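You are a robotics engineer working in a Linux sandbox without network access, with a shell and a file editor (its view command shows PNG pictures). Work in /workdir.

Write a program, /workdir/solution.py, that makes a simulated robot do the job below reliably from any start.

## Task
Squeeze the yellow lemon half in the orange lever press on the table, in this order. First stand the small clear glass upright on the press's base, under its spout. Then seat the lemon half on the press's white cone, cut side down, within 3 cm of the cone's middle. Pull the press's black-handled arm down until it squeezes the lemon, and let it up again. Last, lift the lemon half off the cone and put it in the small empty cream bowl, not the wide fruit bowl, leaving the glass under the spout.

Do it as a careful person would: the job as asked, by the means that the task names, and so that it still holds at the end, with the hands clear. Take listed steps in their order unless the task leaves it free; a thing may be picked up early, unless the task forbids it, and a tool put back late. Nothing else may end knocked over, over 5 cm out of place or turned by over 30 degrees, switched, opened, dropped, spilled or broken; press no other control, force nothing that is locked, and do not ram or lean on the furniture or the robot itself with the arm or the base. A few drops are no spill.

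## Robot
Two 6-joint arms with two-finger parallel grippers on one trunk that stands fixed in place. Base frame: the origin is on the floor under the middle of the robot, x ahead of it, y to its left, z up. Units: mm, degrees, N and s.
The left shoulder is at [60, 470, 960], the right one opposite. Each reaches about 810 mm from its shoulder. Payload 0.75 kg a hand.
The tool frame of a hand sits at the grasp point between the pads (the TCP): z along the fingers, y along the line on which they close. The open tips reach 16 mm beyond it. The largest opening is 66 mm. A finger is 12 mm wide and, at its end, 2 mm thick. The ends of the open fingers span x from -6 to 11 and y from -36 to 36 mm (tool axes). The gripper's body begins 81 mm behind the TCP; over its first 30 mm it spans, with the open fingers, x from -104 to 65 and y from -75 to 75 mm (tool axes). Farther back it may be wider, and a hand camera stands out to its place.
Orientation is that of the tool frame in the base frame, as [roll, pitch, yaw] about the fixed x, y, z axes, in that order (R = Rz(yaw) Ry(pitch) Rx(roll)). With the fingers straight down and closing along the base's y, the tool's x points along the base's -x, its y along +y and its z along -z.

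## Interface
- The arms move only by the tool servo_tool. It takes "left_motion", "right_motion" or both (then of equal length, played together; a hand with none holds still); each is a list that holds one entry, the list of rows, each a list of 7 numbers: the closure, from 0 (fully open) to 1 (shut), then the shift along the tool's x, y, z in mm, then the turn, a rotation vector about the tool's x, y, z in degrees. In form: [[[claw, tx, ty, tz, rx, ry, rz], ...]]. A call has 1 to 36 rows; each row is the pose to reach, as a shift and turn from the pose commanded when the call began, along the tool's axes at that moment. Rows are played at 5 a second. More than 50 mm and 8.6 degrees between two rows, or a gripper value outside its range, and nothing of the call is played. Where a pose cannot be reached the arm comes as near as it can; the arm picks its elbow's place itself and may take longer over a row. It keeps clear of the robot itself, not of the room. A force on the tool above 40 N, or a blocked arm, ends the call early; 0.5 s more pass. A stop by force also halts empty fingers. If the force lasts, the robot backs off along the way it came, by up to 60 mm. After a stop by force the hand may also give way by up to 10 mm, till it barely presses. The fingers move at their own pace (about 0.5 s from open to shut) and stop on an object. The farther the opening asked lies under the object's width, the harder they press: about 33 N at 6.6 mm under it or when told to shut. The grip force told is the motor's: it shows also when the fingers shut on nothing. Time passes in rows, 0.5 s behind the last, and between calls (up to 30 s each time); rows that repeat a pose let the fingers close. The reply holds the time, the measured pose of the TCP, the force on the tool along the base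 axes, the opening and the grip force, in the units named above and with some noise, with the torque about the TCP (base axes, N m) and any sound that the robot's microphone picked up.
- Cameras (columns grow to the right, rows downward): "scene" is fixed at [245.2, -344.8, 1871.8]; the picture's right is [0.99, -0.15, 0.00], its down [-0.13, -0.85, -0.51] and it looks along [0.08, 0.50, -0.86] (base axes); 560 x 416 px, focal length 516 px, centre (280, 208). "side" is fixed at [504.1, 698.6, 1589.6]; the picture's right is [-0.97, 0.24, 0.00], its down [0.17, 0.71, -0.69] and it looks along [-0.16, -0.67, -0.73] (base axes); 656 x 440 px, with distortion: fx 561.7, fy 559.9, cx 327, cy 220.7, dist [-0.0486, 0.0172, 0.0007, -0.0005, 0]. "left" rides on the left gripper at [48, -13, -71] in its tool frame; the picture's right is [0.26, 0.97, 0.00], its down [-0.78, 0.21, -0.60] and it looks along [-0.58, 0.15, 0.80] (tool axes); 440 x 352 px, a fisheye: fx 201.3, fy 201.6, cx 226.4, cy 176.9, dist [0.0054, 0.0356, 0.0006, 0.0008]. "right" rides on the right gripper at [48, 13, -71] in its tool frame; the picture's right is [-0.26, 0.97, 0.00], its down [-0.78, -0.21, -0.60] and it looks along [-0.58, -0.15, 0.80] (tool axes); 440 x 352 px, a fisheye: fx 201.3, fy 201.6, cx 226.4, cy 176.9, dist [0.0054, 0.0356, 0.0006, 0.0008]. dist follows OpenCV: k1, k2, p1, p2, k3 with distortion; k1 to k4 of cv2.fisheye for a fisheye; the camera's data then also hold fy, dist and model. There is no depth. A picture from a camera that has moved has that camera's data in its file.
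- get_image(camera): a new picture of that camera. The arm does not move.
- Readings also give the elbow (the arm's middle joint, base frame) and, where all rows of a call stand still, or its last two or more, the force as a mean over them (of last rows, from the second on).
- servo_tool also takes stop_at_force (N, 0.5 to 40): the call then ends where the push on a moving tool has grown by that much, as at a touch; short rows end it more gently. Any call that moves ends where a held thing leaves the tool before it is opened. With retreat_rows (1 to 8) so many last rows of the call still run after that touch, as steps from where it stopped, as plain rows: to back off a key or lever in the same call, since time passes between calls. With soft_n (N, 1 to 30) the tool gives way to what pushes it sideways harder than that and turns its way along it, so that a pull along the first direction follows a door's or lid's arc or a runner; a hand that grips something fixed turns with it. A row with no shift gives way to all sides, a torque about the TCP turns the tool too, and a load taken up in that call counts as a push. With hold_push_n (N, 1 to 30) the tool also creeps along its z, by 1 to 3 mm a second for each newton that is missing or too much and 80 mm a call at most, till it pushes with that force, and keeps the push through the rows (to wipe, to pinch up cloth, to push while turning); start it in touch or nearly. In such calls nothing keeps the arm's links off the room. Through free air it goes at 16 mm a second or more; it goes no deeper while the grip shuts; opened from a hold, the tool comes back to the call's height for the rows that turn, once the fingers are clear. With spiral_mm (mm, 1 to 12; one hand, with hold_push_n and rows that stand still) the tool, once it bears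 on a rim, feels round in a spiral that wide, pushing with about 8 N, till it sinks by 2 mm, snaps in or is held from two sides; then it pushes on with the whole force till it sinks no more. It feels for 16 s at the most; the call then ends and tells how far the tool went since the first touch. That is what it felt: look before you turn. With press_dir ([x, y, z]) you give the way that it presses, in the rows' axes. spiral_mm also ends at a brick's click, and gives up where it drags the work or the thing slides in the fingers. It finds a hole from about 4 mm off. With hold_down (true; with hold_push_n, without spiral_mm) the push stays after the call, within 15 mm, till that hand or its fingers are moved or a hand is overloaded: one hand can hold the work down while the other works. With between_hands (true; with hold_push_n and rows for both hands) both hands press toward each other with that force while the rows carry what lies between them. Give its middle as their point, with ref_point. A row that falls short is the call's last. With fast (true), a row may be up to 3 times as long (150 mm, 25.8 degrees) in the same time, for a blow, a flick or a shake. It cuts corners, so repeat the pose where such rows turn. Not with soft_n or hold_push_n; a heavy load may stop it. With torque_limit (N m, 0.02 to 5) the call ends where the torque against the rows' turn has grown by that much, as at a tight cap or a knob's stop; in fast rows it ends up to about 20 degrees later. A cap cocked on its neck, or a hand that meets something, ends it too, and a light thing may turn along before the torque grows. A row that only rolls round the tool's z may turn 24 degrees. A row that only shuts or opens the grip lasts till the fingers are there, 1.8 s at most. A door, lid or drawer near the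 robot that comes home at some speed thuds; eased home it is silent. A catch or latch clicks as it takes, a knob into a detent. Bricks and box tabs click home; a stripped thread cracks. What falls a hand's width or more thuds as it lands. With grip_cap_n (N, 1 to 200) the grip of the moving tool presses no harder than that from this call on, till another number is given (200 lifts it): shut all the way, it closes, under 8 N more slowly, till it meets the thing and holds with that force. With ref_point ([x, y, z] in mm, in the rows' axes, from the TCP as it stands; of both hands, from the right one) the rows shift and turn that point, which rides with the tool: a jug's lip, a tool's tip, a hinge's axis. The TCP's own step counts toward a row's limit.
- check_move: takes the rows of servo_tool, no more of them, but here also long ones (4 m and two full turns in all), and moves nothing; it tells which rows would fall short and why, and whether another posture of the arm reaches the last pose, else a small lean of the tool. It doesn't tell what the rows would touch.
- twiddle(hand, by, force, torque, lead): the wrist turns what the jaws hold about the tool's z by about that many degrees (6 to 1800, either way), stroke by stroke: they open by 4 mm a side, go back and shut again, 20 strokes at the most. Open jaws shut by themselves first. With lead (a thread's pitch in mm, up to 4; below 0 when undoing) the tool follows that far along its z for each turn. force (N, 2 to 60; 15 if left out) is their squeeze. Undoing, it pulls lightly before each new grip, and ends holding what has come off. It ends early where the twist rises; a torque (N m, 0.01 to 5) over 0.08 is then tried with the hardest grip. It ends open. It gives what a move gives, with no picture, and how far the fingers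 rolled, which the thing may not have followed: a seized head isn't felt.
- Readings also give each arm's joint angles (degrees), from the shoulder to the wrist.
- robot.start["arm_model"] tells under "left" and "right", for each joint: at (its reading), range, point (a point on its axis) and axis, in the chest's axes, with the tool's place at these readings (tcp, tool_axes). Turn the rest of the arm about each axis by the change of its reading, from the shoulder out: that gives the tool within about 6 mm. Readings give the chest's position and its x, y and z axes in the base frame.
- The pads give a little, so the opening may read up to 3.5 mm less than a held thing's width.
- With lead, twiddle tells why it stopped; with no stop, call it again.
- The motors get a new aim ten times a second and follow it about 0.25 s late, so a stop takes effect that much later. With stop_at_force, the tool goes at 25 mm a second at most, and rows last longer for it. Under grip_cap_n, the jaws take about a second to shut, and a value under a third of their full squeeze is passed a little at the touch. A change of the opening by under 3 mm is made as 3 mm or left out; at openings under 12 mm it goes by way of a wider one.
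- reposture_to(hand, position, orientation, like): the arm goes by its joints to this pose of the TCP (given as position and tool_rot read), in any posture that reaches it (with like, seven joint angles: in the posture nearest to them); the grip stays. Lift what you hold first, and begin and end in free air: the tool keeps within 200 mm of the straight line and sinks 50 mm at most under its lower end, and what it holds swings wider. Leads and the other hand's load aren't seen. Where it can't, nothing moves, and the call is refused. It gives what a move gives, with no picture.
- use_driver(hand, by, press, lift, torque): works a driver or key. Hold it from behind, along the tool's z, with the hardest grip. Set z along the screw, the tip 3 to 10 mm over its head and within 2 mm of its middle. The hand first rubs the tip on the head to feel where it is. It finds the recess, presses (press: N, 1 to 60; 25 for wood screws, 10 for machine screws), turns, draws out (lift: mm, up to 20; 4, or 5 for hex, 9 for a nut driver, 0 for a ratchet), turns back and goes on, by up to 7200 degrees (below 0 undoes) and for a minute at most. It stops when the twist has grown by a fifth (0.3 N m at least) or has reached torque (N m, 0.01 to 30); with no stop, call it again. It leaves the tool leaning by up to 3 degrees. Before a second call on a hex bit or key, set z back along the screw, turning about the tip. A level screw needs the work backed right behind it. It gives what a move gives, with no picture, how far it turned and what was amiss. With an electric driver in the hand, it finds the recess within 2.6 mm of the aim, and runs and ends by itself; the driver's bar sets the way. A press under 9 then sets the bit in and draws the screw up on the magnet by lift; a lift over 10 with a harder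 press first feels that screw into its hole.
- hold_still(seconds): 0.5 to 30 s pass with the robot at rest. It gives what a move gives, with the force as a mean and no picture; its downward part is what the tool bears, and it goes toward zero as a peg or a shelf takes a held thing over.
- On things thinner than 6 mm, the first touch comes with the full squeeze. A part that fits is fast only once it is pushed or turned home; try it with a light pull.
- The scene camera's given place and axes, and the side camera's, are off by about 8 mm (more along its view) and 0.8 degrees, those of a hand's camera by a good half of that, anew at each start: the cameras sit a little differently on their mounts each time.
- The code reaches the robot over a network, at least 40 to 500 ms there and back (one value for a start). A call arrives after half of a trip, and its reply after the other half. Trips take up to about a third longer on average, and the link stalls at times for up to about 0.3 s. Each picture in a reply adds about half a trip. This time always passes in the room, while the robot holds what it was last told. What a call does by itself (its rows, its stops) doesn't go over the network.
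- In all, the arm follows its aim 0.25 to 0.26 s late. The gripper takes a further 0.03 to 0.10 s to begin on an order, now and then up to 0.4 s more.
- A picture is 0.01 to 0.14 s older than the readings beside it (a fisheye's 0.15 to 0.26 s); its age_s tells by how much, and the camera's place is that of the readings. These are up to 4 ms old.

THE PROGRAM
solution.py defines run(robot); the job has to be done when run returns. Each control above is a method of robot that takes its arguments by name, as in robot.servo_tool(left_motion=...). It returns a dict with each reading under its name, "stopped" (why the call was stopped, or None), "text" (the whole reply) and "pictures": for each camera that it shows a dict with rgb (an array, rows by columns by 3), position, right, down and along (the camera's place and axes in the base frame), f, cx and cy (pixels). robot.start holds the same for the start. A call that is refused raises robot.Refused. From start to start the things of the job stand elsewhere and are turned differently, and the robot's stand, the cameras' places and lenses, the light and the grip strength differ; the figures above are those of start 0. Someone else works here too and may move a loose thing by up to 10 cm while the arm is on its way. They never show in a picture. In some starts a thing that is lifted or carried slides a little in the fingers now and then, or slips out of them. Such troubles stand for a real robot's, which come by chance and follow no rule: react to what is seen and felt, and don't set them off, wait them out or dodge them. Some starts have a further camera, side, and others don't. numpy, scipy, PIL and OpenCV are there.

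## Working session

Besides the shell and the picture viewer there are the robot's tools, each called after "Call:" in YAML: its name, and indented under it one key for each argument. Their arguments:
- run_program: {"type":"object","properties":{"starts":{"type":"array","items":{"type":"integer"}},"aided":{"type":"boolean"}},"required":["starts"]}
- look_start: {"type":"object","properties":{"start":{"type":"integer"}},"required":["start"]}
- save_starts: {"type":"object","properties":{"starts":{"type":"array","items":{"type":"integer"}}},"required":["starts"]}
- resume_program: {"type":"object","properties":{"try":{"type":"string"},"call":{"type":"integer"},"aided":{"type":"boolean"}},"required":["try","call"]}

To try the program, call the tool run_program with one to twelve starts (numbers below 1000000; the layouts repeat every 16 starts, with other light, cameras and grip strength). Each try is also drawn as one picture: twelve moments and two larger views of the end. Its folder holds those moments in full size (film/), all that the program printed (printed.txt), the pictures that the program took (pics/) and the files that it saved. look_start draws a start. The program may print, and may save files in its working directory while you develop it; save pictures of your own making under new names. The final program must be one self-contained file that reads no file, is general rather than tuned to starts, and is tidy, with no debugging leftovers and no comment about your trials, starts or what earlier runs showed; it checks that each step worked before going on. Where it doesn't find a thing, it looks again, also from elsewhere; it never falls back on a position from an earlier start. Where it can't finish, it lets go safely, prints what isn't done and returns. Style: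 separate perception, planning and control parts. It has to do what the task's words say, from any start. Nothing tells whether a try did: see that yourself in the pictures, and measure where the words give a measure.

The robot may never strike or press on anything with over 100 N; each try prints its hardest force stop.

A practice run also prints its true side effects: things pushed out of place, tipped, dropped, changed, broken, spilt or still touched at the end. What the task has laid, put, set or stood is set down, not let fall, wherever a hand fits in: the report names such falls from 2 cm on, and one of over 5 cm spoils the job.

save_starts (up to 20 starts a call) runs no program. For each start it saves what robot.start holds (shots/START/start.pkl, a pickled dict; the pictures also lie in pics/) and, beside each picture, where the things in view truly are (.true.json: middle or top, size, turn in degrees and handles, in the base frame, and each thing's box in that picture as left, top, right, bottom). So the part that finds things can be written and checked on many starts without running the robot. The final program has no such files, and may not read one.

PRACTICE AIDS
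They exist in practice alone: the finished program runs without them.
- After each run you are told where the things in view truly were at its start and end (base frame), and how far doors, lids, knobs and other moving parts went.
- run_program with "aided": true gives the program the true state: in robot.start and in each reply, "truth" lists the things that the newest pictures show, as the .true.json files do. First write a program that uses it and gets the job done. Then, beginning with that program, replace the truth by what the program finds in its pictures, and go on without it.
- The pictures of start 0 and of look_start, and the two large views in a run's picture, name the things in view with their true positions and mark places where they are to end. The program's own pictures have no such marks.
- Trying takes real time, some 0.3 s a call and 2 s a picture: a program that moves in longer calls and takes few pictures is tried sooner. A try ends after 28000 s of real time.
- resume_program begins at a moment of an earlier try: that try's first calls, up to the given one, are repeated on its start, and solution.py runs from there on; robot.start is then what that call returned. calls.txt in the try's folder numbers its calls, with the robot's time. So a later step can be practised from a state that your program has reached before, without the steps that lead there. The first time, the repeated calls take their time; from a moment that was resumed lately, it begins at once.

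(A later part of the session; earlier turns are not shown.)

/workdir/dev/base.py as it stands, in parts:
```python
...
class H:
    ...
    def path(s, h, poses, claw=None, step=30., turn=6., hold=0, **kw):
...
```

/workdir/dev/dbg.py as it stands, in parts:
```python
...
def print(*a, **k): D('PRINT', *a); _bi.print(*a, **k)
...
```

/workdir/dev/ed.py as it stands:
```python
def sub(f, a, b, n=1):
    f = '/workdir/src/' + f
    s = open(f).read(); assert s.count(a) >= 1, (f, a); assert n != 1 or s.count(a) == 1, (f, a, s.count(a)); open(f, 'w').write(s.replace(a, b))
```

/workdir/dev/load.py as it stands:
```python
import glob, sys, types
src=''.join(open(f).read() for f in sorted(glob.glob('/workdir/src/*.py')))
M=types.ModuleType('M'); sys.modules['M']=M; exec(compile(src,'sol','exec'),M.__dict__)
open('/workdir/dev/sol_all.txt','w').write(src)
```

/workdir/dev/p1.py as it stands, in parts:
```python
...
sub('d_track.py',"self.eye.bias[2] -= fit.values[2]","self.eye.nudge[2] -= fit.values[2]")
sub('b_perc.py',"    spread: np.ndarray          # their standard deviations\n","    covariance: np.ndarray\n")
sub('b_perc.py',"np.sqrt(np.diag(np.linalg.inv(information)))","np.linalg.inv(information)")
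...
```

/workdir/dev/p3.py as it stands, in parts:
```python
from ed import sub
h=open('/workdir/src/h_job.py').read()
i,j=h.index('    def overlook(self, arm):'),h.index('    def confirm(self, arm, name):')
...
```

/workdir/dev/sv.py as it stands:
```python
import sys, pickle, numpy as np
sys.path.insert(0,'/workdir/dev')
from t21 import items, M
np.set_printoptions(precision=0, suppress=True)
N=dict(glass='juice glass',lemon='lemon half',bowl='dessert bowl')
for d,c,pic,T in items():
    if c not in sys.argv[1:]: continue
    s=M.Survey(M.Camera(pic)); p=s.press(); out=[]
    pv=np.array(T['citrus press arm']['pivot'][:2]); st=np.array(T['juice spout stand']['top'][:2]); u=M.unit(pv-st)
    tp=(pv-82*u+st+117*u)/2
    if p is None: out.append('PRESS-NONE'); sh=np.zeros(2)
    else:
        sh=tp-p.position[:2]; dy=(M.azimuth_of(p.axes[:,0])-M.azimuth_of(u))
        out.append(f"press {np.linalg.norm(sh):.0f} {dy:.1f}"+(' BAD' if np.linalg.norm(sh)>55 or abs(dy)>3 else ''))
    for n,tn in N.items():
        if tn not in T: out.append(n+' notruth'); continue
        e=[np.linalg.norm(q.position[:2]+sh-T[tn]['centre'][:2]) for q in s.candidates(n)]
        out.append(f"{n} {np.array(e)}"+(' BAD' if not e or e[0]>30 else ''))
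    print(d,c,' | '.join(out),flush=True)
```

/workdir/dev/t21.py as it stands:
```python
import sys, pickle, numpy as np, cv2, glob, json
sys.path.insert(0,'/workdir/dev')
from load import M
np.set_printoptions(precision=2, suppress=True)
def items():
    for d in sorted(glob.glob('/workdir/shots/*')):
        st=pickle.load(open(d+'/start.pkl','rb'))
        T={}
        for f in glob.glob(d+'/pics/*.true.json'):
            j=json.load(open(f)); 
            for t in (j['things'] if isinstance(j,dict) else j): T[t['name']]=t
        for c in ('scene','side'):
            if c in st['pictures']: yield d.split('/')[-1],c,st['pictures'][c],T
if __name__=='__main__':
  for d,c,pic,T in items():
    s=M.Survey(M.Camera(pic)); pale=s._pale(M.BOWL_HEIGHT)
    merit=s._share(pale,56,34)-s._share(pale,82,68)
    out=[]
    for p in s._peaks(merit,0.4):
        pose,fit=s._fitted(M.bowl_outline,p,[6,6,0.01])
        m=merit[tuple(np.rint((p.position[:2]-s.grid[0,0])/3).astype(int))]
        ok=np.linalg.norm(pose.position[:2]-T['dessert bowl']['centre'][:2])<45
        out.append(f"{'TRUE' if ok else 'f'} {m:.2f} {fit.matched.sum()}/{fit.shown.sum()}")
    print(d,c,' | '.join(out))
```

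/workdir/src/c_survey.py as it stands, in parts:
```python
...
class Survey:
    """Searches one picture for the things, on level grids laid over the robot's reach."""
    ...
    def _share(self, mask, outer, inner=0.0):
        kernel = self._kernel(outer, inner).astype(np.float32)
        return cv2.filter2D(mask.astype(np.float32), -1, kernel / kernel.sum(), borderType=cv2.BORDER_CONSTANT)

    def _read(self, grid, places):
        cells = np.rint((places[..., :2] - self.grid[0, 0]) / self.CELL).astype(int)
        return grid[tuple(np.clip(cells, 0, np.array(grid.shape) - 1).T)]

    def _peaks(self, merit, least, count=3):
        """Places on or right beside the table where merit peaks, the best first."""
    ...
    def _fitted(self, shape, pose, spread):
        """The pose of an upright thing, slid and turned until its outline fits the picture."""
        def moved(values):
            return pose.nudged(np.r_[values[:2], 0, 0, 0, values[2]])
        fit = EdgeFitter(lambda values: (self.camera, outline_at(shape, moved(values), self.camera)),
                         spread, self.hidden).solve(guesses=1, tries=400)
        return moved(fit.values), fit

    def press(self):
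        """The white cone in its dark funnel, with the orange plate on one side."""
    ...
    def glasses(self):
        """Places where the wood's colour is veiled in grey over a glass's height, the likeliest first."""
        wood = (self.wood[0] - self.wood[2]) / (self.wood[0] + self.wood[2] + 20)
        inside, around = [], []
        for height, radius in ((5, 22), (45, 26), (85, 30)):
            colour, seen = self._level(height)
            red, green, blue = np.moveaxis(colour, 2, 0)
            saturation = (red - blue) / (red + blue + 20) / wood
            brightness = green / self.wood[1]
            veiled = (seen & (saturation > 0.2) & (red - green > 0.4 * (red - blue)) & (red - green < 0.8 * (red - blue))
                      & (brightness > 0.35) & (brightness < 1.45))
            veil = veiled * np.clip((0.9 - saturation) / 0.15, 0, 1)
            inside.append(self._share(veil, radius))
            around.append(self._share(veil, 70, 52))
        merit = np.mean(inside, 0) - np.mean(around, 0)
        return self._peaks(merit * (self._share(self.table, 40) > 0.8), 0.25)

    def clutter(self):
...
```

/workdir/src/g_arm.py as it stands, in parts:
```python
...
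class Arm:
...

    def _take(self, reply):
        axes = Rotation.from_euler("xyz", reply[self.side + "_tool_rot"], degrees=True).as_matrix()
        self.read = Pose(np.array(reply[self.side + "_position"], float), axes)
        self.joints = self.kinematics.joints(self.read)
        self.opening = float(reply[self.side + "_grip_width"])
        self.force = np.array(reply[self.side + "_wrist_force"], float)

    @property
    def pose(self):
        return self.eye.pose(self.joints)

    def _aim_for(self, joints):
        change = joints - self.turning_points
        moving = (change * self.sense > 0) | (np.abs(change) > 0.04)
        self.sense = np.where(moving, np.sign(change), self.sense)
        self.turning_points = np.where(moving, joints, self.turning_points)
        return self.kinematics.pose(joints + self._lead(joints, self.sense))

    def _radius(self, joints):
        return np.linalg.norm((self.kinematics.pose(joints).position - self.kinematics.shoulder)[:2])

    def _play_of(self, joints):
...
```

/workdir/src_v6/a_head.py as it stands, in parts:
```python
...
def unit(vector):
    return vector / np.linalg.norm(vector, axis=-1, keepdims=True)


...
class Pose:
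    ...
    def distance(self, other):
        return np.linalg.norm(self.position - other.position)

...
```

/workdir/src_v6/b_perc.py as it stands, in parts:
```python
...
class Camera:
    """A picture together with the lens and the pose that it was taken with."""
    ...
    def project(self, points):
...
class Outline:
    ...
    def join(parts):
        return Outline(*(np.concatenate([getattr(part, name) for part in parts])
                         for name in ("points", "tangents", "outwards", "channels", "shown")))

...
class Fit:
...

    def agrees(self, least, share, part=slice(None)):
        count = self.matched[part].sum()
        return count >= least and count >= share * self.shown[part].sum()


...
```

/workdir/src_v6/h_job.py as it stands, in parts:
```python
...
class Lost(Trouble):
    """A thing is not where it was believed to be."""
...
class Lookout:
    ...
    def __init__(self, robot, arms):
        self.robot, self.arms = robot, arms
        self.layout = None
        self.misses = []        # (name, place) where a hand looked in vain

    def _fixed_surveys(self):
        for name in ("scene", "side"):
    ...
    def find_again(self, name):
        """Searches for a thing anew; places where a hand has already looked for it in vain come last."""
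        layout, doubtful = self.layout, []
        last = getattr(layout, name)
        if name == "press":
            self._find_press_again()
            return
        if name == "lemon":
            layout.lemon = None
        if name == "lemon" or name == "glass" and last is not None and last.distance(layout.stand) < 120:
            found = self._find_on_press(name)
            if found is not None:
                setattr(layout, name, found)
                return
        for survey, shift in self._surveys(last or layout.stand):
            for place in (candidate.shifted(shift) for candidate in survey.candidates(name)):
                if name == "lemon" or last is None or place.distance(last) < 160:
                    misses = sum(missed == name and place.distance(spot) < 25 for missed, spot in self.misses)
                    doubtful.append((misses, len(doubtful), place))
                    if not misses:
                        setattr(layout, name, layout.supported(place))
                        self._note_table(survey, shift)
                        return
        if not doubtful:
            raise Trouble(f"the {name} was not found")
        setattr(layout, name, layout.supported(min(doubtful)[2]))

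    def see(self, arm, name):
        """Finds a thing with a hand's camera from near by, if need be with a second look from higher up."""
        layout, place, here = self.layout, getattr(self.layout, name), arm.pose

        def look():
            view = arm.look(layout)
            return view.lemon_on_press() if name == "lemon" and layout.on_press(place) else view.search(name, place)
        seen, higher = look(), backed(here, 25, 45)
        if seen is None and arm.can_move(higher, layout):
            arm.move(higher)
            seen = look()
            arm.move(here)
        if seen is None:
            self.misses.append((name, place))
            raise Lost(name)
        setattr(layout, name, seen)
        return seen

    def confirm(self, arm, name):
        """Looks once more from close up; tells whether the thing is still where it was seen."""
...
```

View /workdir/v/m.png

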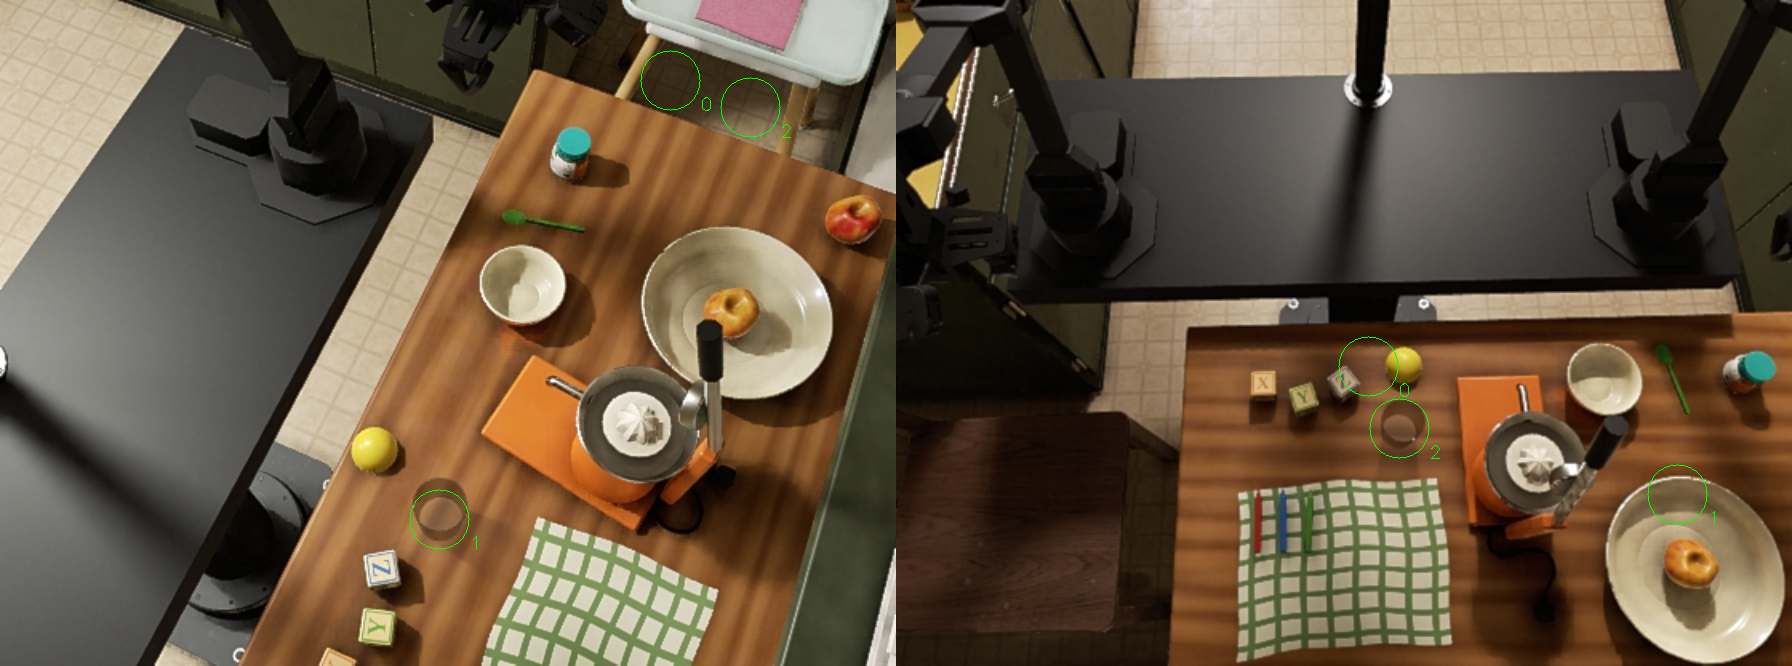

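```bash
cd /workdir; cat > dev/t33.py <<'EOF'
import sys, pickle, numpy as np, cv2
sys.path.insert(0,'/workdir/dev')
from t21 import items, M
np.set_printoptions(precision=0, suppress=True)
pk=M.Survey._peaks
def pk2(self, merit, least, count=3):
    self.m=cv2.GaussianBlur(merit,(0,0),1.0); return pk(self,merit,least*0.8,5)
R=[]
for d,c,pic,T in items():
    if c not in sys.argv[1:]: continue
    s=M.Survey(M.Camera(pic)); M.Survey._peaks=pk; p=s.press(); M.Survey._peaks=pk2
    pv=np.array(T['citrus press arm']['pivot'][:2]); st=np.array(T['juice spout stand']['top'][:2]); u=M.unit(pv-st)
    sh=(pv-82*u+st+117*u)/2-p.position[:2]
    out=[]; bare=s._share(s.bare,100,60)
    for g in s.glasses():
        e=np.linalg.norm(g.position[:2]+sh-T['juice glass']['centre'][:2])
        pose,fit=s._fitted(M.glass_outline,g,[5,5,0.01])
        e2=np.linalg.norm(pose.position[:2]+sh-T['juice glass']['centre'][:2])
        R.append((d,c,e,e2,s._read(s.m,g.position),fit.matched.sum()/max(fit.shown.sum(),1),s._read(bare,g.position)))
        out.append(f"{'T' if e<25 else 'f'} {R[-1][4]:.2f} {R[-1][5]:.2f} b{R[-1][6]:.2f}"+(f" e{e:.0f}>{e2:.0f}" if e<25 else ''))
    print(d,c,' | '.join(out),flush=True)
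pickle.dump(R,open(f'/tmp/gl_{sys.argv[1]}.pkl','wb'))
EOF
python3 dev/t33.py scene > /tmp/scene.txt & python3 dev/t33.py side > /tmp/side.txt; wait; cut -c1-130 /tmp/scene.txt | head -80
```

```text
0 scene T 0.80 0.62 b0.74 e5>4 | f 0.59 0.39 b0.46 | f 0.58 0.29 b0.40 | f 0.44 0.36 b0.66 | f 0.44 0.37 b0.50
1 scene T 0.83 0.70 b0.82 e3>6 | f 0.59 0.36 b0.47 | f 0.58 0.45 b0.53 | f 0.57 0.32 b0.37 | f 0.57 0.28 b0.57
10 scene T 0.83 0.75 b0.67 e5>3 | f 0.54 0.54 b0.39 | f 0.32 0.33 b0.27 | f 0.31 0.17 b0.31 | f 0.24 0.41 b0.44
100 scene T 0.84 0.72 b0.80 e7>3 | f 0.60 0.46 b0.51 | f 0.57 0.24 b0.61 | f 0.51 0.29 b0.02 | f 0.47 0.51 b0.48
101 scene T 0.83 0.74 b0.80 e11>2 | f 0.62 0.36 b0.24 | f 0.59 0.47 b0.42 | f 0.56 0.24 b0.27 | f 0.55 0.49 b0.42
102 scene T 0.84 0.62 b0.63 e8>5 | f 0.59 0.28 b0.58 | f 0.57 0.32 b0.60 | f 0.56 0.09 b0.43 | f 0.55 0.37 b0.42
103 scene T 0.77 0.74 b0.82 e5>4 | f 0.64 0.30 b0.53 | f 0.61 0.33 b0.29 | f 0.55 0.41 b-0.00 | f 0.55 0.32 b0.73
104 scene T 0.80 0.97 b0.87 e10>5 | f 0.60 0.48 b0.47 | f 0.58 0.37 b0.51 | f 0.57 0.40 b0.44 | f 0.57 0.50 b0.46
105 scene T 0.80 0.75 b0.68 e4>3 | f 0.41 0.00 b0.32 | f 0.41 0.00 b0.43 | f 0.37 0.08 b0.59 | f 0.36 0.29 b0.51
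106 scene T 0.80 0.74 b0.62 e11>6 | f 0.46 0.01 b0.44 | f 0.38 0.42 b0.27 | f 0.37 0.49 b0.00 | f 0.36 0.05 b0.45
107 scene T 0.80 0.69 b0.63 e8>5 | f 0.75 0.36 b0.51 | f 0.52 0.60 b0.35 | f 0.45 0.30 b0.40 | f 0.42 0.56 b0.59
108 scene T 0.79 0.76 b0.75 e6>2 | f 0.57 0.29 b0.38 | f 0.56 0.25 b0.60 | f 0.49 0.30 b0.47 | f 0.46 0.32 b0.72
109 scene T 0.83 0.79 b0.86 e6>3 | f 0.58 0.29 b0.36 | f 0.54 0.31 b0.45 | f 0.51 0.23 b0.29 | f 0.50 0.26 b0.39
11 scene T 0.82 0.75 b0.63 e1>4 | f 0.46 0.53 b0.42 | f 0.38 0.56 b0.47 | f 0.35 0.51 b0.46 | f 0.34 0.25 b0.43
110 scene f 0.66 0.47 b0.41 | T 0.65 0.74 b0.90 e14>3 | f 0.53 0.17 b0.44 | f 0.48 0.40 b0.44 | f 0.47 0.24 b0.50
111 scene T 0.74 0.78 b0.64 e1>2 | f 0.62 0.37 b0.49 | f 0.57 0.29 b0.59 | f 0.51 0.60 b0.30 | f 0.48 0.21 b0.44
112 scene T 0.87 0.87 b0.73 e6>6 | f 0.51 0.54 b0.49 | f 0.40 0.38 b0.54 | f 0.39 0.38 b0.41 | f 0.38 0.52 b0.38
113 scene T 0.82 0.64 b0.81 e7>6 | f 0.60 0.32 b0.58 | f 0.56 0.37 b0.33 | f 0.50 0.32 b0.77 | f 0.48 0.28 b0.44
114 scene T 0.85 0.81 b0.75 e8>4 | f 0.54 0.42 b0.45 | f 0.41 0.32 b0.48 | f 0.40 0.28 b0.49 | f 0.39 0.36 b0.16
115 scene T 0.85 0.79 b0.98 e7>1 | f 0.49 0.43 b0.34 | f 0.34 0.33 b0.59 | f 0.30 0.44 b0.55 | f 0.30 0.63 b0.83
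116 scene T 0.89 0.68 b0.78 e9>7 | f 0.55 0.23 b0.36 | f 0.37 0.42 b0.53 | f 0.35 0.27 b0.57 | f 0.29 0.32 b0.51
117 scene T 0.84 0.69 b0.85 e9>6 | f 0.52 0.49 b0.37 | f 0.32 0.08 b0.34 | f 0.28 0.20 b0.30 | f 0.27 0.33 b0.47
118 scene T 0.79 0.72 b0.68 e5>7 | f 0.58 0.38 b0.49 | f 0.56 0.34 b0.50 | f 0.53 0.29 b0.42 | f 0.52 0.32 b0.34
119 scene T 0.90 0.72 b0.78 e7>4 | f 0.42 0.37 b0.43 | f 0.39 0.62 b0.64 | f 0.31 0.19 b0.59 | f 0.26 0.22 b0.50
12 scene T 0.79 0.97 b0.75 e6>7 | f 0.68 0.38 b0.49 | f 0.55 0.52 b0.44 | f 0.42 0.30 b0.13 | f 0.42 0.26 b0.45
120 scene T 0.86 0.87 b0.86 e6>3 | f 0.43 0.45 b0.68 | f 0.29 0.45 b0.67 | f 0.27 0.28 b0.55 | f 0.27 0.36 b0.33
121 scene T 0.82 0.71 b0.70 e10>5 | f 0.64 0.46 b0.55 | f 0.45 0.31 b0.81 | f 0.41 0.00 b0.33 | f 0.41 0.33 b0.38
122 scene T 0.82 0.73 b0.69 e2>5 | f 0.69 0.30 b0.37 | f 0.60 0.36 b0.33 | f 0.58 0.33 b0.42 | f 0.57 0.31 b0.35
123 scene T 0.78 0.76 b0.64 e5>6 | f 0.64 0.44 b0.47 | f 0.62 0.21 b0.44 | f 0.61 0.24 b0.43 | f 0.60 0.27 b0.42
124 scene T 0.85 0.78 b0.72 e9>1 | f 0.42 0.44 b0.42 | f 0.38 0.32 b0.44 | f 0.36 0.24 b0.41 | f 0.31 0.58 b0.60
125 scene T 0.86 0.82 b0.84 e5>2 | f 0.62 0.38 b0.35 | f 0.61 0.28 b0.34 | f 0.60 0.30 b0.39 | f 0.59 0.42 b0.45
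126 scene T 0.61 0.71 b0.92 e3>4 | f 0.37 0.10 b0.47 | f 0.31 0.51 b0.17 | f 0.27 0.03 b0.55 | f 0.24 0.22 b0.46
127 scene T 0.82 0.75 b0.65 e2>7 | f 0.53 0.41 b0.51 | f 0.38 0.44 b0.39 | f 0.35 0.41 b0.49 | f 0.31 0.23 b0.36
128 scene T 0.88 0.80 b0.71 e7>4 | f 0.62 0.28 b0.44 | f 0.58 0.30 b0.35 | f 0.48 0.24 b0.23 | f 0.45 0.24 b0.40
129 scene T 0.79 0.57 b0.82 e1>6 | f 0.50 0.29 b0.35 | f 0.49 0.43 b0.46 | f 0.43 0.51 b0.46 | f 0.42 0.28 b0.40
13 scene T 0.70 0.76 b0.83 e11>1 | f 0.59 0.43 b0.33 | f 0.49 0.32 b0.33 | f 0.45 0.48 b0.47 | f 0.40 0.24 b0.44
130 scene T 0.88 0.75 b0.78 e2>2 | f 0.56 0.45 b0.40 | f 0.56 0.28 b0.54 | f 0.51 0.53 b0.00 | f 0.49 0.33 b0.44
131 scene T 0.82 0.74 b0.99 e6>4 | f 0.65 0.29 b0.22 | f 0.62 0.33 b0.60 | f 0.57 0.44 b0.49 | f 0.52 0.27 b0.52
132 scene T 0.84 0.83 b0.82 e5>5 | f 0.63 0.43 b0.46 | f 0.61 0.45 b0.45 | f 0.49 0.33 b0.32 | f 0.44 0.33 b0.53
133 scene T 0.86 0.72 b0.83 e7>2 | f 0.66 0.41 b0.61 | f 0.59 0.40 b0.53 | f 0.58 0.27 b0.55 | f 0.55 0.22 b0.52
134 scene T 0.81 0.60 b0.67 e6>2 | f 0.60 0.41 b0.57 | f 0.56 0.37 b0.36 | f 0.45 0.45 b0.62 | f 0.44 0.25 b0.29
135 scene T 0.86 0.77 b0.80 e6>3 | f 0.62 0.38 b0.47 | f 0.54 0.17 b0.52 | f 0.43 0.33 b0.48 | f 0.40 0.40 b0.18
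136 scene T 0.87 1.00 b0.87 e6>6 | f 0.56 0.39 b0.51 | f 0.42 0.58 b0.70 | f 0.39 0.36 b0.54 | f 0.30 0.32 b0.54
137 scene T 0.86 0.75 b0.70 e5>2 | f 0.39 0.33 b0.75 | f 0.32 0.06 b0.53 | f 0.27 0.03 b0.49 | f 0.26 0.03 b0.56
138 scene T 0.83 0.89 b0.68 e3>3 | f 0.61 0.30 b0.38 | f 0.59 0.41 b0.47 | f 0.57 0.51 b0.53 | f 0.54 0.04 b0.22
139 scene T 0.81 0.67 b0.61 e3>5 | f 0.57 0.45 b0.47 | f 0.52 0.36 b0.47 | f 0.51 0.35 b0.45 | f 0.51 0.33 b0.45
14 scene T 0.87 0.78 b0.91 e5>3 | f 0.59 0.47 b0.53 | f 0.49 0.34 b0.50 | f 0.46 0.43 b0.35 | f 0.46 0.32 b0.45
140 scene T 0.86 0.80 b0.73 e9>4 | f 0.60 0.18 b0.45 | f 0.59 0.40 b0.40 | f 0.55 0.36 b0.36 | f 0.49 0.27 b0.49
141 scene T 0.87 0.84 b0.85 e8>2 | f 0.65 0.24 b0.43 | f 0.61 0.39 b0.51 | f 0.56 0.61 b0.36 | f 0.56 0.16 b0.43
142 scene T 0.82 0.84 b0.93 e2>6 | f 0.58 0.37 b0.59 | f 0.36 0.55 b0.88 | f 0.30 0.41 b0.50 | f 0.29 0.21 b0.36
143 scene T 0.85 0.68 b0.67 e3>6 | f 0.68 0.29 b0.36 | f 0.63 0.36 b0.53 | f 0.63 0.44 b0.32 | f 0.62 0.43 b0.45
144 scene T 0.85 0.89 b0.74 e12>5 | f 0.37 0.39 b0.35 | f 0.35 0.43 b0.82 | f 0.30 0.51 b0.57 | f 0.30 0.26 b0.41
145 scene T 0.73 0.69 b0.79 e7>2 | f 0.46 0.00 b0.28 | f 0.39 0.24 b0.56 | f 0.38 0.31 b0.60 | f 0.37 0.00 b0.37
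146 scene T 0.87 0.77 b0.78 e1>3 | f 0.59 0.46 b0.41 | f 0.51 0.37 b0.56 | f 0.51 0.56 b0.32 | f 0.44 0.24 b0.26
147 scene T 0.82 0.85 b0.97 e8>3 | f 0.58 0.24 b0.60 | f 0.56 0.43 b0.24 | f 0.49 0.45 b0.29 | f 0.46 0.24 b0.00
148 scene T 0.87 0.88 b0.84 e3>2 | f 0.60 0.49 b0.35 | f 0.57 0.45 b0.57 | f 0.51 0.32 b0.39 | f 0.50 0.34 b0.38
149 scene T 0.66 0.83 b0.86 e7>4 | f 0.59 0.50 b0.48 | f 0.56 0.55 b0.46 | f 0.55 0.29 b0.41 | f 0.54 0.29 b0.00
15 scene T 0.86 0.65 b0.66 e5>5 | f 0.56 0.54 b0.39 | f 0.51 0.34 b0.58 | f 0.48 0.45 b0.56 | f 0.34 0.46 b0.46
150 scene T 0.82 0.67 b0.66 e1>2 | f 0.45 0.28 b0.61 | f 0.42 0.36 b0.43 | f 0.42 0.30 b0.88 | f 0.35 0.24 b0.42
151 scene f 0.57 0.36 b0.70 | f 0.57 0.23 b0.47 | T 0.55 0.58 b0.85 e5>1 | f 0.53 0.42 b0.38 | f 0.50 0.34 b0.60
152 scene T 0.84 0.92 b0.84 e9>8 | f 0.51 0.38 b0.48 | f 0.46 0.62 b0.72 | f 0.43 0.29 b0.41 | f 0.40 0.39 b0.52
153 scene T 0.79 0.69 b0.72 e7>5 | f 0.59 0.46 b0.43 | f 0.57 0.22 b0.00 | f 0.56 0.30 b0.60 | f 0.48 0.37 b0.38
154 scene T 0.88 0.68 b0.66 e3>5 | f 0.45 0.47 b0.39 | f 0.32 0.39 b0.55 | f 0.29 0.59 b0.00 | f 0.27 0.11 b0.50
155 scene T 0.84 0.75 b0.61 e4>4 | f 0.55 0.30 b0.37 | f 0.55 0.32 b0.39 | f 0.46 0.39 b0.38 | f 0.44 0.42 b0.46
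156 scene T 0.85 0.79 b0.75 e3>5 | f 0.63 0.44 b0.48 | f 0.56 0.35 b0.56 | f 0.53 0.28 b0.54 | f 0.43 0.40 b0.41
157 scene T 0.82 0.82 b0.83 e11>2 | f 0.73 0.29 b0.41 | f 0.60 0.31 b0.53 | f 0.58 0.23 b0.36 | f 0.58 0.44 b0.45
158 scene T 0.81 0.75 b0.92 e6>4 | f 0.61 0.59 b0.49 | f 0.55 0.49 b0.45 | f 0.53 0.30 b0.45 | f 0.49 0.32 b0.48
159 scene T 0.85 0.68 b0.65 e5>5 | f 0.61 0.55 b0.44 | f 0.58 0.31 b0.60 | f 0.48 0.45 b0.21 | f 0.42 0.34 b0.48
2 scene T 0.85 0.64 b0.75 e7>8 | f 0.55 0.43 b0.41 | f 0.54 0.26 b0.36 | f 0.49 0.23 b0.46 | f 0.48 0.33 b0.43
3 scene T 0.71 0.83 b0.97 e6>4 | f 0.61 0.50 b0.39 | f 0.56 0.26 b0.61 | f 0.53 0.28 b0.00 | f 0.45 0.45 b0.35
4 scene T 0.89 0.84 b0.81 e7>4 | f 0.44 0.25 b0.36 | f 0.42 0.22 b0.41 | f 0.37 0.43 b0.78 | f 0.35 0.33 b0.35
5 scene T 0.86 0.87 b0.82 e8>2 | f 0.62 0.37 b0.54 | f 0.61 0.35 b0.34 | f 0.58 0.42 b0.43 | f 0.57 0.23 b0.46
6 scene T 0.88 0.73 b0.63 e4>3 | f 0.58 0.25 b0.57 | f 0.55 0.25 b0.37 | f 0.54 0.41 b0.44 | f 0.47 0.36 b0.54
7 scene T 0.73 0.58 b0.81 e11>5 | f 0.36 0.21 b0.39 | f 0.33 0.43 b0.49 | f 0.31 0.29 b0.44 | f 0.31 0.36 b0.49
8 scene T 0.82 0.85 b0.87 e2>3 | f 0.63 0.49 b0.44 | f 0.41 0.22 b0.36 | f 0.40 0.46 b0.48 | f 0.39 0.34 b0.50
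9 scene T 0.79 0.68 b0.75 e10>7 | f 0.60 0.54 b0.48 | f 0.58 0.50 b0.60 | f 0.45 0.38 b0.50 | f 0.45 0.23 b0.53
```

```bash
cd /workdir; cat > /tmp/an.py <<'EOF'
import pickle, numpy as np, collections
for cam in ('scene','side'):
    R=pickle.load(open(f'/tmp/gl_{cam}.pkl','rb')); G=collections.defaultdict(list)
    for r in R: G[r[0]].append(r)
    for w in [(1,0,0),(1,1,0),(1,1,.5),(1,1,1),(1,.7,.5)]:
        marg=[];ts=[];fs=[]
        for d,rs in G.items():
            t=[np.dot(w,r[4:]) for r in rs if r[2]<25]; f=[np.dot(w,r[4:]) for r in rs if r[2]>60]
            fs+=f
            if t and f: marg.append(max(t)-max(f)); ts.append(max(t))
        print(cam,w,len(marg),np.round(np.sort(marg)[:6]/sum(w),2),'true low',np.round(np.sort(ts)[:5],2),'false high',np.round(np.sort(fs)[::-1][:5],2), np.round(np.percentile(fs,[50,90]),2))
EOF
python3 /tmp/an.py
```

```text
scene (1, 0, 0) 76 [-0.02 -0.01  0.05  0.07  0.09  0.11] true low [0.55 0.61 0.65 0.66 0.7 ] false high [0.75 0.73 0.69 0.68 0.68] [0.51 0.61]
scene (1, 1, 0) 76 [0.1  0.13 0.16 0.18 0.18 0.19] true low [1.14 1.32 1.32 1.37 1.39] false high [1.19 1.16 1.16 1.14 1.13] [0.84 1.06]
scene (1, 1, 0.5) 76 [0.11 0.18 0.18 0.18 0.19 0.2 ] true low [1.56 1.72 1.75 1.78 1.78] false high [1.44 1.38 1.38 1.38 1.38] [1.07 1.28]
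scene (1, 1, 1) 76 [0.12 0.17 0.17 0.18 0.18 0.19] true low [1.99 2.08 2.09 2.09 2.12] false high [1.69 1.68 1.68 1.65 1.63] [1.29 1.54]
scene (1, 0.7, 0.5) 76 [0.1  0.16 0.18 0.19 0.2  0.2 ] true low [1.39 1.54 1.57 1.57 1.58] false high [1.26 1.25 1.25 1.24 1.23] [0.97 1.15]
side (1, 0, 0) 71 [-0.27 -0.09 -0.09 -0.09 -0.08 -0.07] true low [0.27 0.32 0.33 0.34 0.39] false high [0.7  0.69 0.66 0.65 0.64] [0.39 0.54]
side (1, 1, 0) 71 [-0.13 -0.06 -0.01 -0.   -0.    0.03] true low [0.53 0.59 0.65 0.69 0.89] false high [1.08 1.02 1.02 1.01 1.  ] [0.69 0.9 ]
side (1, 1, 0.5) 71 [-0.07 -0.03 -0.03 -0.02  0.01  0.01] true low [0.77 0.86 0.89 0.94 1.05] false high [1.29 1.29 1.27 1.26 1.22] [0.89 1.13]
side (1, 1, 1) 71 [-0.07 -0.05 -0.04 -0.02 -0.01  0.01] true low [1.02 1.13 1.13 1.14 1.19] false high [1.7  1.55 1.51 1.5  1.47] [1.11 1.36]
side (1, 0.7, 0.5) 71 [-0.07 -0.04 -0.03 -0.   -0.   -0.  ] true low [0.71 0.78 0.8  0.81 0.94] false high [1.16 1.14 1.13 1.11 1.11] [0.81 1.02]
```

```bash
cd /workdir/dev; cat > /tmp/e3.py <<'EOF'
from ed import sub
sub('c_survey.py', """        merit = np.mean(inside, 0) - np.mean(around, 0)
        return self._peaks(merit * (self._share(self.table, 40) > 0.8), 0.25)
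""", """        merit = (np.mean(inside, 0) - np.mean(around, 0)) * (self._share(self.table, 40) > 0.8)
        likelihood, found = merit + 0.5 * self._share(self.bare, 100, 60), []
        for place in self._peaks(merit, 0.25, 5):
            pose, fit = self._fitted(glass_outline, place, [5, 5, 0.01])
            found.append((self._read(likelihood, place.position) + fit.share, Pose(pose.position)))
        return [place for _, place in sorted(found, key=lambda entry: -entry[0])[:3]]
""")
sub('b_perc.py', """    def agrees(self, least, share, part=slice(None)):
        count = self.matched[part].sum()
        return count >= least and count >= share * self.shown[part].sum()
""", """    @property
    def share(self):
        return self.matched.sum() / max(self.shown.sum(), 1)

    def agrees(self, least, share):
        return self.matched.sum() >= least and self.share >= share
""")
sub('h_job.py', """        self.misses = []        # (name, place) where a hand looked in vain
""", """        self.misses = []        # (name, place) where a hand looked in vain
        self.confirmed = set()  # the things that a hand has seen from near by
""")
sub('h_job.py', """                if name == "lemon" or last is None or place.distance(last) < 160:""",
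"""                if name == "lemon" or name not in self.confirmed or place.distance(last) < 160:""")
sub('h_job.py', """            raise Lost(name)
        setattr(layout, name, seen)
        return seen
""", """            raise Lost(name)
        setattr(layout, name, seen)
        self.confirmed.add(name)
        return seen
""")
EOF
PYTHONPATH=. python3 /tmp/e3.py; cd ..; grep -n "agrees(" src/*; grep -E "^PLAN plan_glass|^END look" runs/014_start11/dbg.txt runs/015_start27/dbg.txt | cut -c1-200; python3 dev/sv.py scene > /tmp/scene.txt;  grep -E "BAD|NONE|notruth" /tmp/scene.txt; cat dev/t13.py
```

```text
src/b_perc.py:233:    def agrees(self, least, share):
src/c_survey.py:91:                if fit.agrees(35, 0.4) and (best is None or fit.score > best[0]):
src/c_survey.py:108:        return [Pose(pose.position) for pose, fit in fits if fit.agrees(18, 1.27 - self._read(merit, pose.position))]
src/d_track.py:100:        if fit.agrees(38, 0.7):
src/d_track.py:111:        if not fit.agrees(40 if self.eye.fixed_at is None else 16, 0.55):
src/d_track.py:124:        if not fit.agrees(30 if strict else 14, 0.44 if name == "glass" and not strict else 0.55):
src/d_track.py:154:        if not fit.agrees(20, 0.6):
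src/d_track.py:173:        return self.press.outward(CONE_TOP * UP) + fit.values if fit.agrees(25, 0.55) else None
runs/014_start11/dbg.txt:END look_around True press [553.9 113.1 745. ] glass [ 501. -107.  745.] lemon [431.3 -15.7 745. ] bowl [475.9 273.9 745. ]
runs/014_start11/dbg.txt:PLAN plan_glass_pick 0.37 tilt 46 y 32 az -40
runs/014_start11/dbg.txt:PLAN plan_glass_pick 0.43 tilt 38 y -32 az 0
runs/014_start11/dbg.txt:PLAN plan_glass_pick 0.43 tilt 38 y -32 az 0
runs/014_start11/dbg.txt:PLAN plan_glass_carry 0.40 tilt 38 y -32 az 30
runs/015_start27/dbg.txt:END look_around True press [549.4 110.6 745. ] glass [ 495. -119.  745.] lemon [425.3 -16.5 745. ] bowl [473.  271.7 745. ]
runs/015_start27/dbg.txt:PLAN plan_glass_pick 0.16 tilt 46 y 32 az -30
runs/015_start27/dbg.txt:PLAN plan_glass_pick 0.21 tilt 38 y 32 az 80
runs/015_start27/dbg.txt:PLAN plan_glass_pick 0.55 tilt 46 y -32 az 10
runs/015_start27/dbg.txt:PLAN plan_glass_pick 0.64 tilt 46 y 32 az -40
runs/015_start27/dbg.txt:PLAN plan_glass_pick 0.64 tilt 46 y 32 az -40
runs/015_start27/dbg.txt:PLAN plan_glass_carry 0.69 tilt 46 y 32 az -20
runs/015_start27/dbg.txt:PLAN plan_glass_pick 0.11 tilt 46 y 32 az -40
runs/015_start27/dbg.txt:PLAN plan_glass_pick 0.21 tilt 38 y 32 az 10
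runs/015_start27/dbg.txt:PLAN plan_glass_pick 0.55 tilt 46 y -32 az 20
runs/015_start27/dbg.txt:PLAN plan_glass_pick 0.68 tilt 46 y 32 az -30
runs/015_start27/dbg.txt:PLAN plan_glass_pick 0.68 tilt 46 y 32 az -30
runs/015_start27/dbg.txt:PLAN plan_glass_pick 0.08 tilt 46 y 32 az -20
runs/015_start27/dbg.txt:PLAN plan_glass_pick 0.10 tilt 38 y 32 az 100
runs/015_start27/dbg.txt:PLAN plan_glass_pick 0.55 tilt 46 y -32 az 20
runs/015_start27/dbg.txt:PLAN plan_glass_pick 0.62 tilt 46 y -32 az -50
runs/015_start27/dbg.txt:PLAN plan_glass_pick 0.62 tilt 46 y -32 az -50
runs/015_start27/dbg.txt:PLAN plan_glass_carry 0.62 tilt 46 y -32 az 0
runs/015_start27/dbg.txt:PLAN plan_glass_pick 0.55 tilt 46 y 32 az 20
runs/015_start27/dbg.txt:PLAN plan_glass_pick 0.55 tilt 46 y 32 az 20
runs/015_start27/dbg.txt:PLAN plan_glass_carry 0.55 tilt 46 y 32 az 20
from geo import start, tile, Rot, press_truth
import numpy as np, pickle, sys, time
from load import M
np.set_printoptions(precision=0,suppress=True,linewidth=200)
def rd(r,h): return M.Pose(np.array(r[h+'_position'],float),Rot.from_euler('xyz',r[h+'_tool_rot'],degrees=True).as_matrix())
def setup(s):
    st,T=start(s); c,a=press_truth(T); f=lambda n:M.Pose(np.r_[T[n]['centre'][:2],745.])
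    lay=M.Layout(M.Pose(np.r_[c,745.],M.turn([0,0,np.degrees(a)])),f('juice glass'),f('lemon half'),f('dessert bowl'))
    R={h:M.Reach(M.HandEye(M.Kinematics(st['arm_model'][h],np.array(st['chest position'])),rd(st,h),st['pictures'][h])) for h in ('left','right')}
    return st,lay,R
if __name__=='__main__':
  for s in map(int,sys.argv[1:]):
    st,lay,R=setup(s); t=time.time(); o=f'{s}'
    for h in R:
        p=M.plan_glass_pick(R[h],lay,lay.stand)
        if p.merit>0: c=M.plan_glass_carry(R[h],lay,lay.stand,p.grasp,p.way[-1]); o+=f' {h[0]} {p.merit:.2f} t{p.grasp.tilt:.0f} s{np.sign(p.grasp.tool.position[1]):.0f} az{p.azimuth:.0f}>{c.azimuth:.0f} z{c.way[0].position[2]:.0f}'
        if p.merit>.4: break
    o+=f' [{time.time()-t:.1f}s]'; lay.glass=lay.stand; r=R['left']
    p=M.plan_lemon_pick(r,lay,M.Job.SEAT_TILTS,lambda g:M.plan_lemon_seat(r,lay,g).merit)
    if p.merit>0: c=M.plan_lemon_seat(r,lay,p.grasp); o+=f' | lemon {p.merit:.2f} t{p.grasp.tilt:.0f} az{p.azimuth:.0f}>{c.azimuth:.0f} ({c.merit:.2f})'
    lay.lemon=lay.cone; p=M.plan_lever(r,lay); o+=f' | lever {p.merit:.2f} [{time.time()-t:.1f}s]'
    p=M.plan_lemon_pick(r,lay,M.Job.ANY_TILTS,lambda g:M.plan_lemon_lay(r,lay,lay.bowl,g).merit)
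    if p.merit>0: c=M.plan_lemon_lay(r,lay,lay.bowl,p.grasp); o+=f' | off {p.merit:.2f} t{p.grasp.tilt:.0f} az{p.azimuth:.0f} bowl {c.merit:.2f} t{c.grasp.tilt:.0f} drop {M.lowest_release(p.grasp,c.grasp.tilt,True)[1]}'
    print(o,f'[{time.time()-t:.1f}s]',flush=True)
```

```bash
cd /workdir; grep -l "left the tool" runs/*/dbg.txt runs/*/printed.txt runs/*/calls.txt 2>/dev/null; ls runs | wc -l; ls runs | tr '\n' ' '; grep -B6 -A3 "STOP.*left the tool" runs/015_start27/dbg.txt | cut -c1-200; grep -B8 -A2 "STOP.*left the tool" runs/014_start7/dbg.txt | cut -c1-200
```

```text
runs/013_start3/dbg.txt
runs/014_start7/dbg.txt
runs/015_start27/dbg.txt
runs/013_start3/printed.txt
runs/014_start7/printed.txt
runs/015_start27/printed.txt
43
002_start3 003_start1 003_start9 004_start1 004_start13 004_start24 005_start1 005_start3 006_start1 007_start1 008_start1 009_start1 010_start1 011_start1 012_start1 013_start1 013_start10 013_start3 013_start4 014_start0 014_start11 014_start12 014_start14 014_start15 014_start2 014_start3 014_start5 014_start6 014_start7 014_start8 014_start9 015_start16 015_start17 015_start20 015_start22 015_start23 015_start25 015_start26 015_start27 015_start28 015_start29 015_start30 015_start31   #7 t=36.6 l _come_near.move r6 p=[497.1, -86.1, 880.4] F=[-16.6, 22.8, 0.3] w=30.1 gf=0.1  
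  #8 view press=False 0/0 new=[0. 0. 0. 0. 0. 0.] tool=[510.6 -73.1 870.5]
     locate glass 36/61 shift=[ 0.   1.  -1.4] -> [ 501.8 -106.1  745. ] | true [487.0, -121.0, 790.0] tilt 0 err [7.5 3.8 0. ]
PLAN plan_glass_carry 0.69 tilt 46 y 32 az -20
  #9 t=39.6 l carry_glass.move r7 p=[507.7, -93.5, 837.4] F=[-15.8, 20.6, 5.4] w=30.1 gf=0.1  
  #10 t=42.3 l carry_glass.grip r6 p=[509.6, -93.5, 838.7] F=[-9.8, 14.7, 3.1] w=7.0 gf=28.4  
  #11 t=45.3 l carry_glass.move r9 p=[509.0, -91.6, 896.3] F=[-7.2, 11.5, -0.5] w=0.0 gf=25.5 STOP stopped in row 8 (left hand): the held thing left the tool; the commanded pose is now the measured on
  #12 t=46.9 l _stand_glass.open_to r3 p=[508.3, -91.6, 895.4] F=[-14.0, 19.2, -2.3] w=17.0 gf=0.0  
  #13 t=49.3 l _stand_glass.move r8 p=[479.4, -61.2, 954.3] F=[16.1, -21.9, -0.4] w=17.0 gf=0.0  
  #14 t=51.0 l _stand_glass.open_to r3 p=[478.5, -61.2, 954.0] F=[7.7, -8.7, -4.3] w=65.9 gf=0.0  
     lemon_pose x1 46/48 held [21.8  0.1 22.8] lean f/l [1.2 2.8] vs cone f/l/u [-75.7  -0.8  34.9] | true [410.0, 212.0, 983.0] tilt 4 err [5.4 0.3 2.9]
PRINT seat_lemon: the press is not where it was
STEP find_again press
  #58 t=130.8 l park.travel r17 p=[301.5, 475.6, 1152.2] F=[1.0, -1.1, -8.6] w=48.4 gf=19.1  EXTRA stops so far: 1, the hardest at 40 N
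  #59 picture scene
END find_again None press [479.1 204.6 745. ] glass [369.5 198.9 760.5] lemon [405.1 -30.4 745. ] bowl [328.5 368.1 745. ]
STEP seat_lemon
PLAN plan_lemon_seat 0.82 tilt 46 y -0 az 0
  #60 t=134.9 l seat_lemon.travel r20 p=[346.8, 458.5, 1114.7] F=[3.3, -1.1, 3.5] w=0.0 gf=0.1 STOP stopped in row 4 (left hand): the held thing left the tool; the commanded pose is now the measured o
PRINT seat_lemon: the left arm was stopped: stopped in row 4 (left hand): the held thing left the tool; the commanded pose is now the measured one
  #61 t=136.5 l _recover.open_to r3 p=[346.8, 458.6, 1114.7] F=[0.7, -1.3, 0.6] w=65.8 gf=0.0  EXTRA stops so far: 1, the hardest at 40 N
```

```bash
cd /workdir; grep -B12 -A6 "STOP.*left the tool" runs/013_start3/dbg.txt | cut -c1-220; for d in runs/014_start* runs/015_start*; do echo -n "$d: "; grep -E "take_lemon|seat_lemon|_balance|lay_lemon" $d/dbg.txt | grep -oE " w=[0-9.]+" | tr -d 'w= ' | awk '{if($1<63){v=int($1+0.5); if(v!=p) printf "%s ", v; p=v} else {if(p!="|") printf "| "; p="|"}}'; echo; done
```

```text
  #98 t=231.4 l lay_lemon.travel r33 p=[733.9, 617.6, 936.7] F=[-22.9, -5.1, 0.5] w=43.0 gf=19.0  
  #99 view press=False 0/0 bias=[-7.5 12.2 -5.9 -0.5  3.3  2. ] mount=[-6.1  1.6  7.9] tool=[726.2 629.8 930.3]
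     lemon_pose x1 44/46 held [19.2  1.3 32.9] lean f/l [-9.3 -0.9] vs cone f/l/u [294.5 446.2 -39.7] | true [745.0, 619.0, 908.0] tilt 9 err [1.7 4.8 3.2]
  #100 view press=False 0/0 bias=[-7.5 12.2 -5.9 -0.5  3.3  2. ] mount=[-6.1  1.6  7.9] tool=[726.4 629.9 930.4]
     locate bowl 0/16 shift=[0. 0. 0.] -> None | true [376.0, 316.0, 771.0] tilt 0
PRINT bowl_lemon: the bowl is not where it was
STEP find_again bowl
  #101 t=238.2 l park.travel r22 p=[301.6, 472.6, 1157.8] F=[11.2, 0.2, 7.4] w=43.0 gf=18.6  
  #102 picture scene
  #103 picture side
  #104 t=246.2 l overlook.travel r14 p=[369.6, 247.6, 1040.2] F=[1.4, -0.5, 6.7] w=43.0 gf=18.9  
  #105 view press=True 56/68 bias=[ -7.8  13.7 -11.   -0.5   2.5   2.5] mount=[-6.1  1.6  7.9] tool=[ 361.9  261.4 1028.7]
  #106 t=251.1 l _surveys.travel r17 p=[457.6, 458.6, 1043.7] F=[-2.7, 0.1, -2.5] w=0.0 gf=4.4 STOP stopped in row 12 (left hand): the held thing left the tool; the commanded pose is now the measured one EXTRA heard: thu
PRINT bowl_lemon: the left arm was stopped: stopped in row 12 (left hand): the held thing left the tool; the commanded pose is now the measured one
  #107 t=253.0 l _recover.open_to r3 p=[457.7, 457.7, 1044.0] F=[-2.4, -0.4, -1.3] w=65.9 gf=0.1  
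STEP find_again lemon
  #108 t=256.4 l overlook.travel r13 p=[370.8, 246.5, 1043.2] F=[-9.9, 7.6, -7.7] w=65.9 gf=0.0  
  #109 view press=True 101/122 bias=[-8.4 13.2 -8.9 -0.2  2.6  2.4] mount=[-6.1  1.6  7.9] tool=[ 362.7  259.2 1034.3]
     lemon_pose x1 1/55 None | true [429.0, 457.0, 763.0] tilt 168
runs/014_start0: | 59 | 59 | 
runs/014_start11: | 55 52 | 56 55 | 
runs/014_start12: | 57 56 | 57 | 57 | 57 56 | 
runs/014_start14: | 55 | 57 | 
runs/014_start15: | 59 58 | 59 | 
runs/014_start2: | 57 56 | 57 56 | 
runs/014_start3: | 54 | 56 | 
runs/014_start5: | 58 56 | 55 | 
runs/014_start6: | 58 | 55 | 
runs/014_start7: | 55 | 52 48 0 
runs/014_start8: | 57 56 | 58 57 | 
runs/014_start9: | 58 | 59 | 
runs/015_start16: | 55 54 | 57 56 | 56 55 | 
runs/015_start17: | 57 | 55 | 
runs/015_start20: | 57 | 59 | 
runs/015_start22: | 58 57 | 59 58 | 
runs/015_start23: | 55 | 51 | 55 54 | 59 | 
runs/015_start25: | 59 58 | 55 | 
runs/015_start26: | 57 55 | 57 56 | 
runs/015_start27: | 55 50 | 58 57 | 59 | 
runs/015_start28: | 56 | 59 | 
runs/015_start29: | 59 56 | 55 | 
runs/015_start30: | 55 | 58 | 
runs/015_start31: | 56 55 | 56 | 
```

```bash
cd /workdir; cat > dev/t34.py <<'EOF'
import sys, pickle, numpy as np, cv2
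sys.path.insert(0,'/workdir/dev')
from load import M
ims=[]
for run in ('013_start3','014_start7'):
    L=pickle.load(open(f'/workdir/runs/{run}/log.pkl','rb'))
    for e in L:
        if e['kind']=='pic' and 'lemon half' in e['fresh'] and e['truth']['lemon half']['tilt']>100:
            t=e['truth']['lemon half']; cam=M.Camera(e['pic']); p=cam.project(np.array(t['centre'],float))
            print(run,e['n'],e['cam'],t,p)
            im=cv2.getRectSubPix(e['pic']['rgb'],(100,100),tuple(map(float,p))); im=cv2.resize(im,None,fx=3,fy=3,interpolation=cv2.INTER_CUBIC)
            cv2.putText(im,f"{e['n']} {e['cam']}",(5,20),0,0.6,(0,255,0)); ims.append(im)
ims=ims[:4]+ims[-11:]
ims+=[np.zeros_like(ims[0])]*(-len(ims)%5)
cv2.imwrite('/workdir/v/m.png',np.vstack([np.hstack(ims[i:i+5]) for i in range(0,len(ims),5)])[...,::-1])
EOF
python3 dev/t34.py | cut -c1-260 | awk 'NR<4 || NR%6==0'
```

```text
013_start3 109 left {'name': 'lemon half', 'centre': [429.0, 457.0, 763.0], 'size': [62.0, 62.0, 36.0], 'yaw': -176.0, 'tilt': 168, 'foot_top_z': [737.0, 789.0]} [367.85064523  32.45135854]
013_start3 111 scene {'name': 'lemon half', 'centre': [429.0, 457.0, 763.0], 'size': [62.0, 62.0, 36.0], 'yaw': -176.0, 'tilt': 168, 'foot_top_z': [737.0, 789.0]} [317.68795372 117.88243051]
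013_start3 114 left {'name': 'lemon half', 'centre': [429.0, 457.0, 763.0], 'size': [62.0, 62.0, 36.0], 'yaw': -176.0, 'tilt': 168, 'foot_top_z': [737.0, 789.0]} [245.90202532  24.82154669]
013_start3 119 side {'name': 'lemon half', 'centre': [429.0, 457.0, 763.0], 'size': [62.0, 62.0, 36.0], 'yaw': -176.0, 'tilt': 168, 'foot_top_z': [737.0, 789.0]} [479.35209167 255.74389612]
013_start3 132 right {'name': 'lemon half', 'centre': [429.0, 457.0, 763.0], 'size': [62.0, 62.0, 36.0], 'yaw': -176.0, 'tilt': 168, 'foot_top_z': [737.0, 789.0]} [250.55190241 141.4776475 ]
013_start3 146 left {'name': 'lemon half', 'centre': [429.0, 457.0, 763.0], 'size': [62.0, 62.0, 36.0], 'yaw': -176.0, 'tilt': 168, 'foot_top_z': [737.0, 789.0]} [212.93937485 132.38923941]
013_start3 162 left {'name': 'lemon half', 'centre': [429.0, 457.0, 763.0], 'size': [62.0, 62.0, 36.0], 'yaw': -176.0, 'tilt': 168, 'foot_top_z': [737.0, 789.0]} [367.84695849  29.1049653 ]
013_start3 174 right {'name': 'lemon half', 'centre': [429.0, 457.0, 763.0], 'size': [62.0, 62.0, 36.0], 'yaw': -176.0, 'tilt': 168, 'foot_top_z': [737.0, 789.0]} [344.83048718 146.35333818]
014_start7 66 side {'name': 'lemon half', 'centre': [314.0, 438.0, 764.0], 'size': [62.0, 62.0, 36.0], 'yaw': -53.0, 'tilt': 155, 'foot_top_z': [729.0, 798.0]} [177.19634751 350.88765148]
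014_start7 79 left {'name': 'lemon half', 'centre': [314.0, 438.0, 764.0], 'size': [62.0, 62.0, 36.0], 'yaw': -53.0, 'tilt': 155, 'foot_top_z': [729.0, 798.0]} [437.94058687  73.28332403]
014_start7 91 left {'name': 'lemon half', 'centre': [314.0, 438.0, 764.0], 'size': [62.0, 62.0, 36.0], 'yaw': -53.0, 'tilt': 155, 'foot_top_z': [729.0, 798.0]} [325.18265945 121.51969481]
014_start7 104 side {'name': 'lemon half', 'centre': [314.0, 438.0, 764.0], 'size': [62.0, 62.0, 36.0], 'yaw': -53.0, 'tilt': 155, 'foot_top_z': [729.0, 798.0]} [177.19634751 350.88765148]
014_start7 117 right {'name': 'lemon half', 'centre': [314.0, 438.0, 764.0], 'size': [62.0, 62.0, 36.0], 'yaw': -53.0, 'tilt': 155, 'foot_top_z': [729.0, 798.0]} [274.04008641 177.01330206]
```

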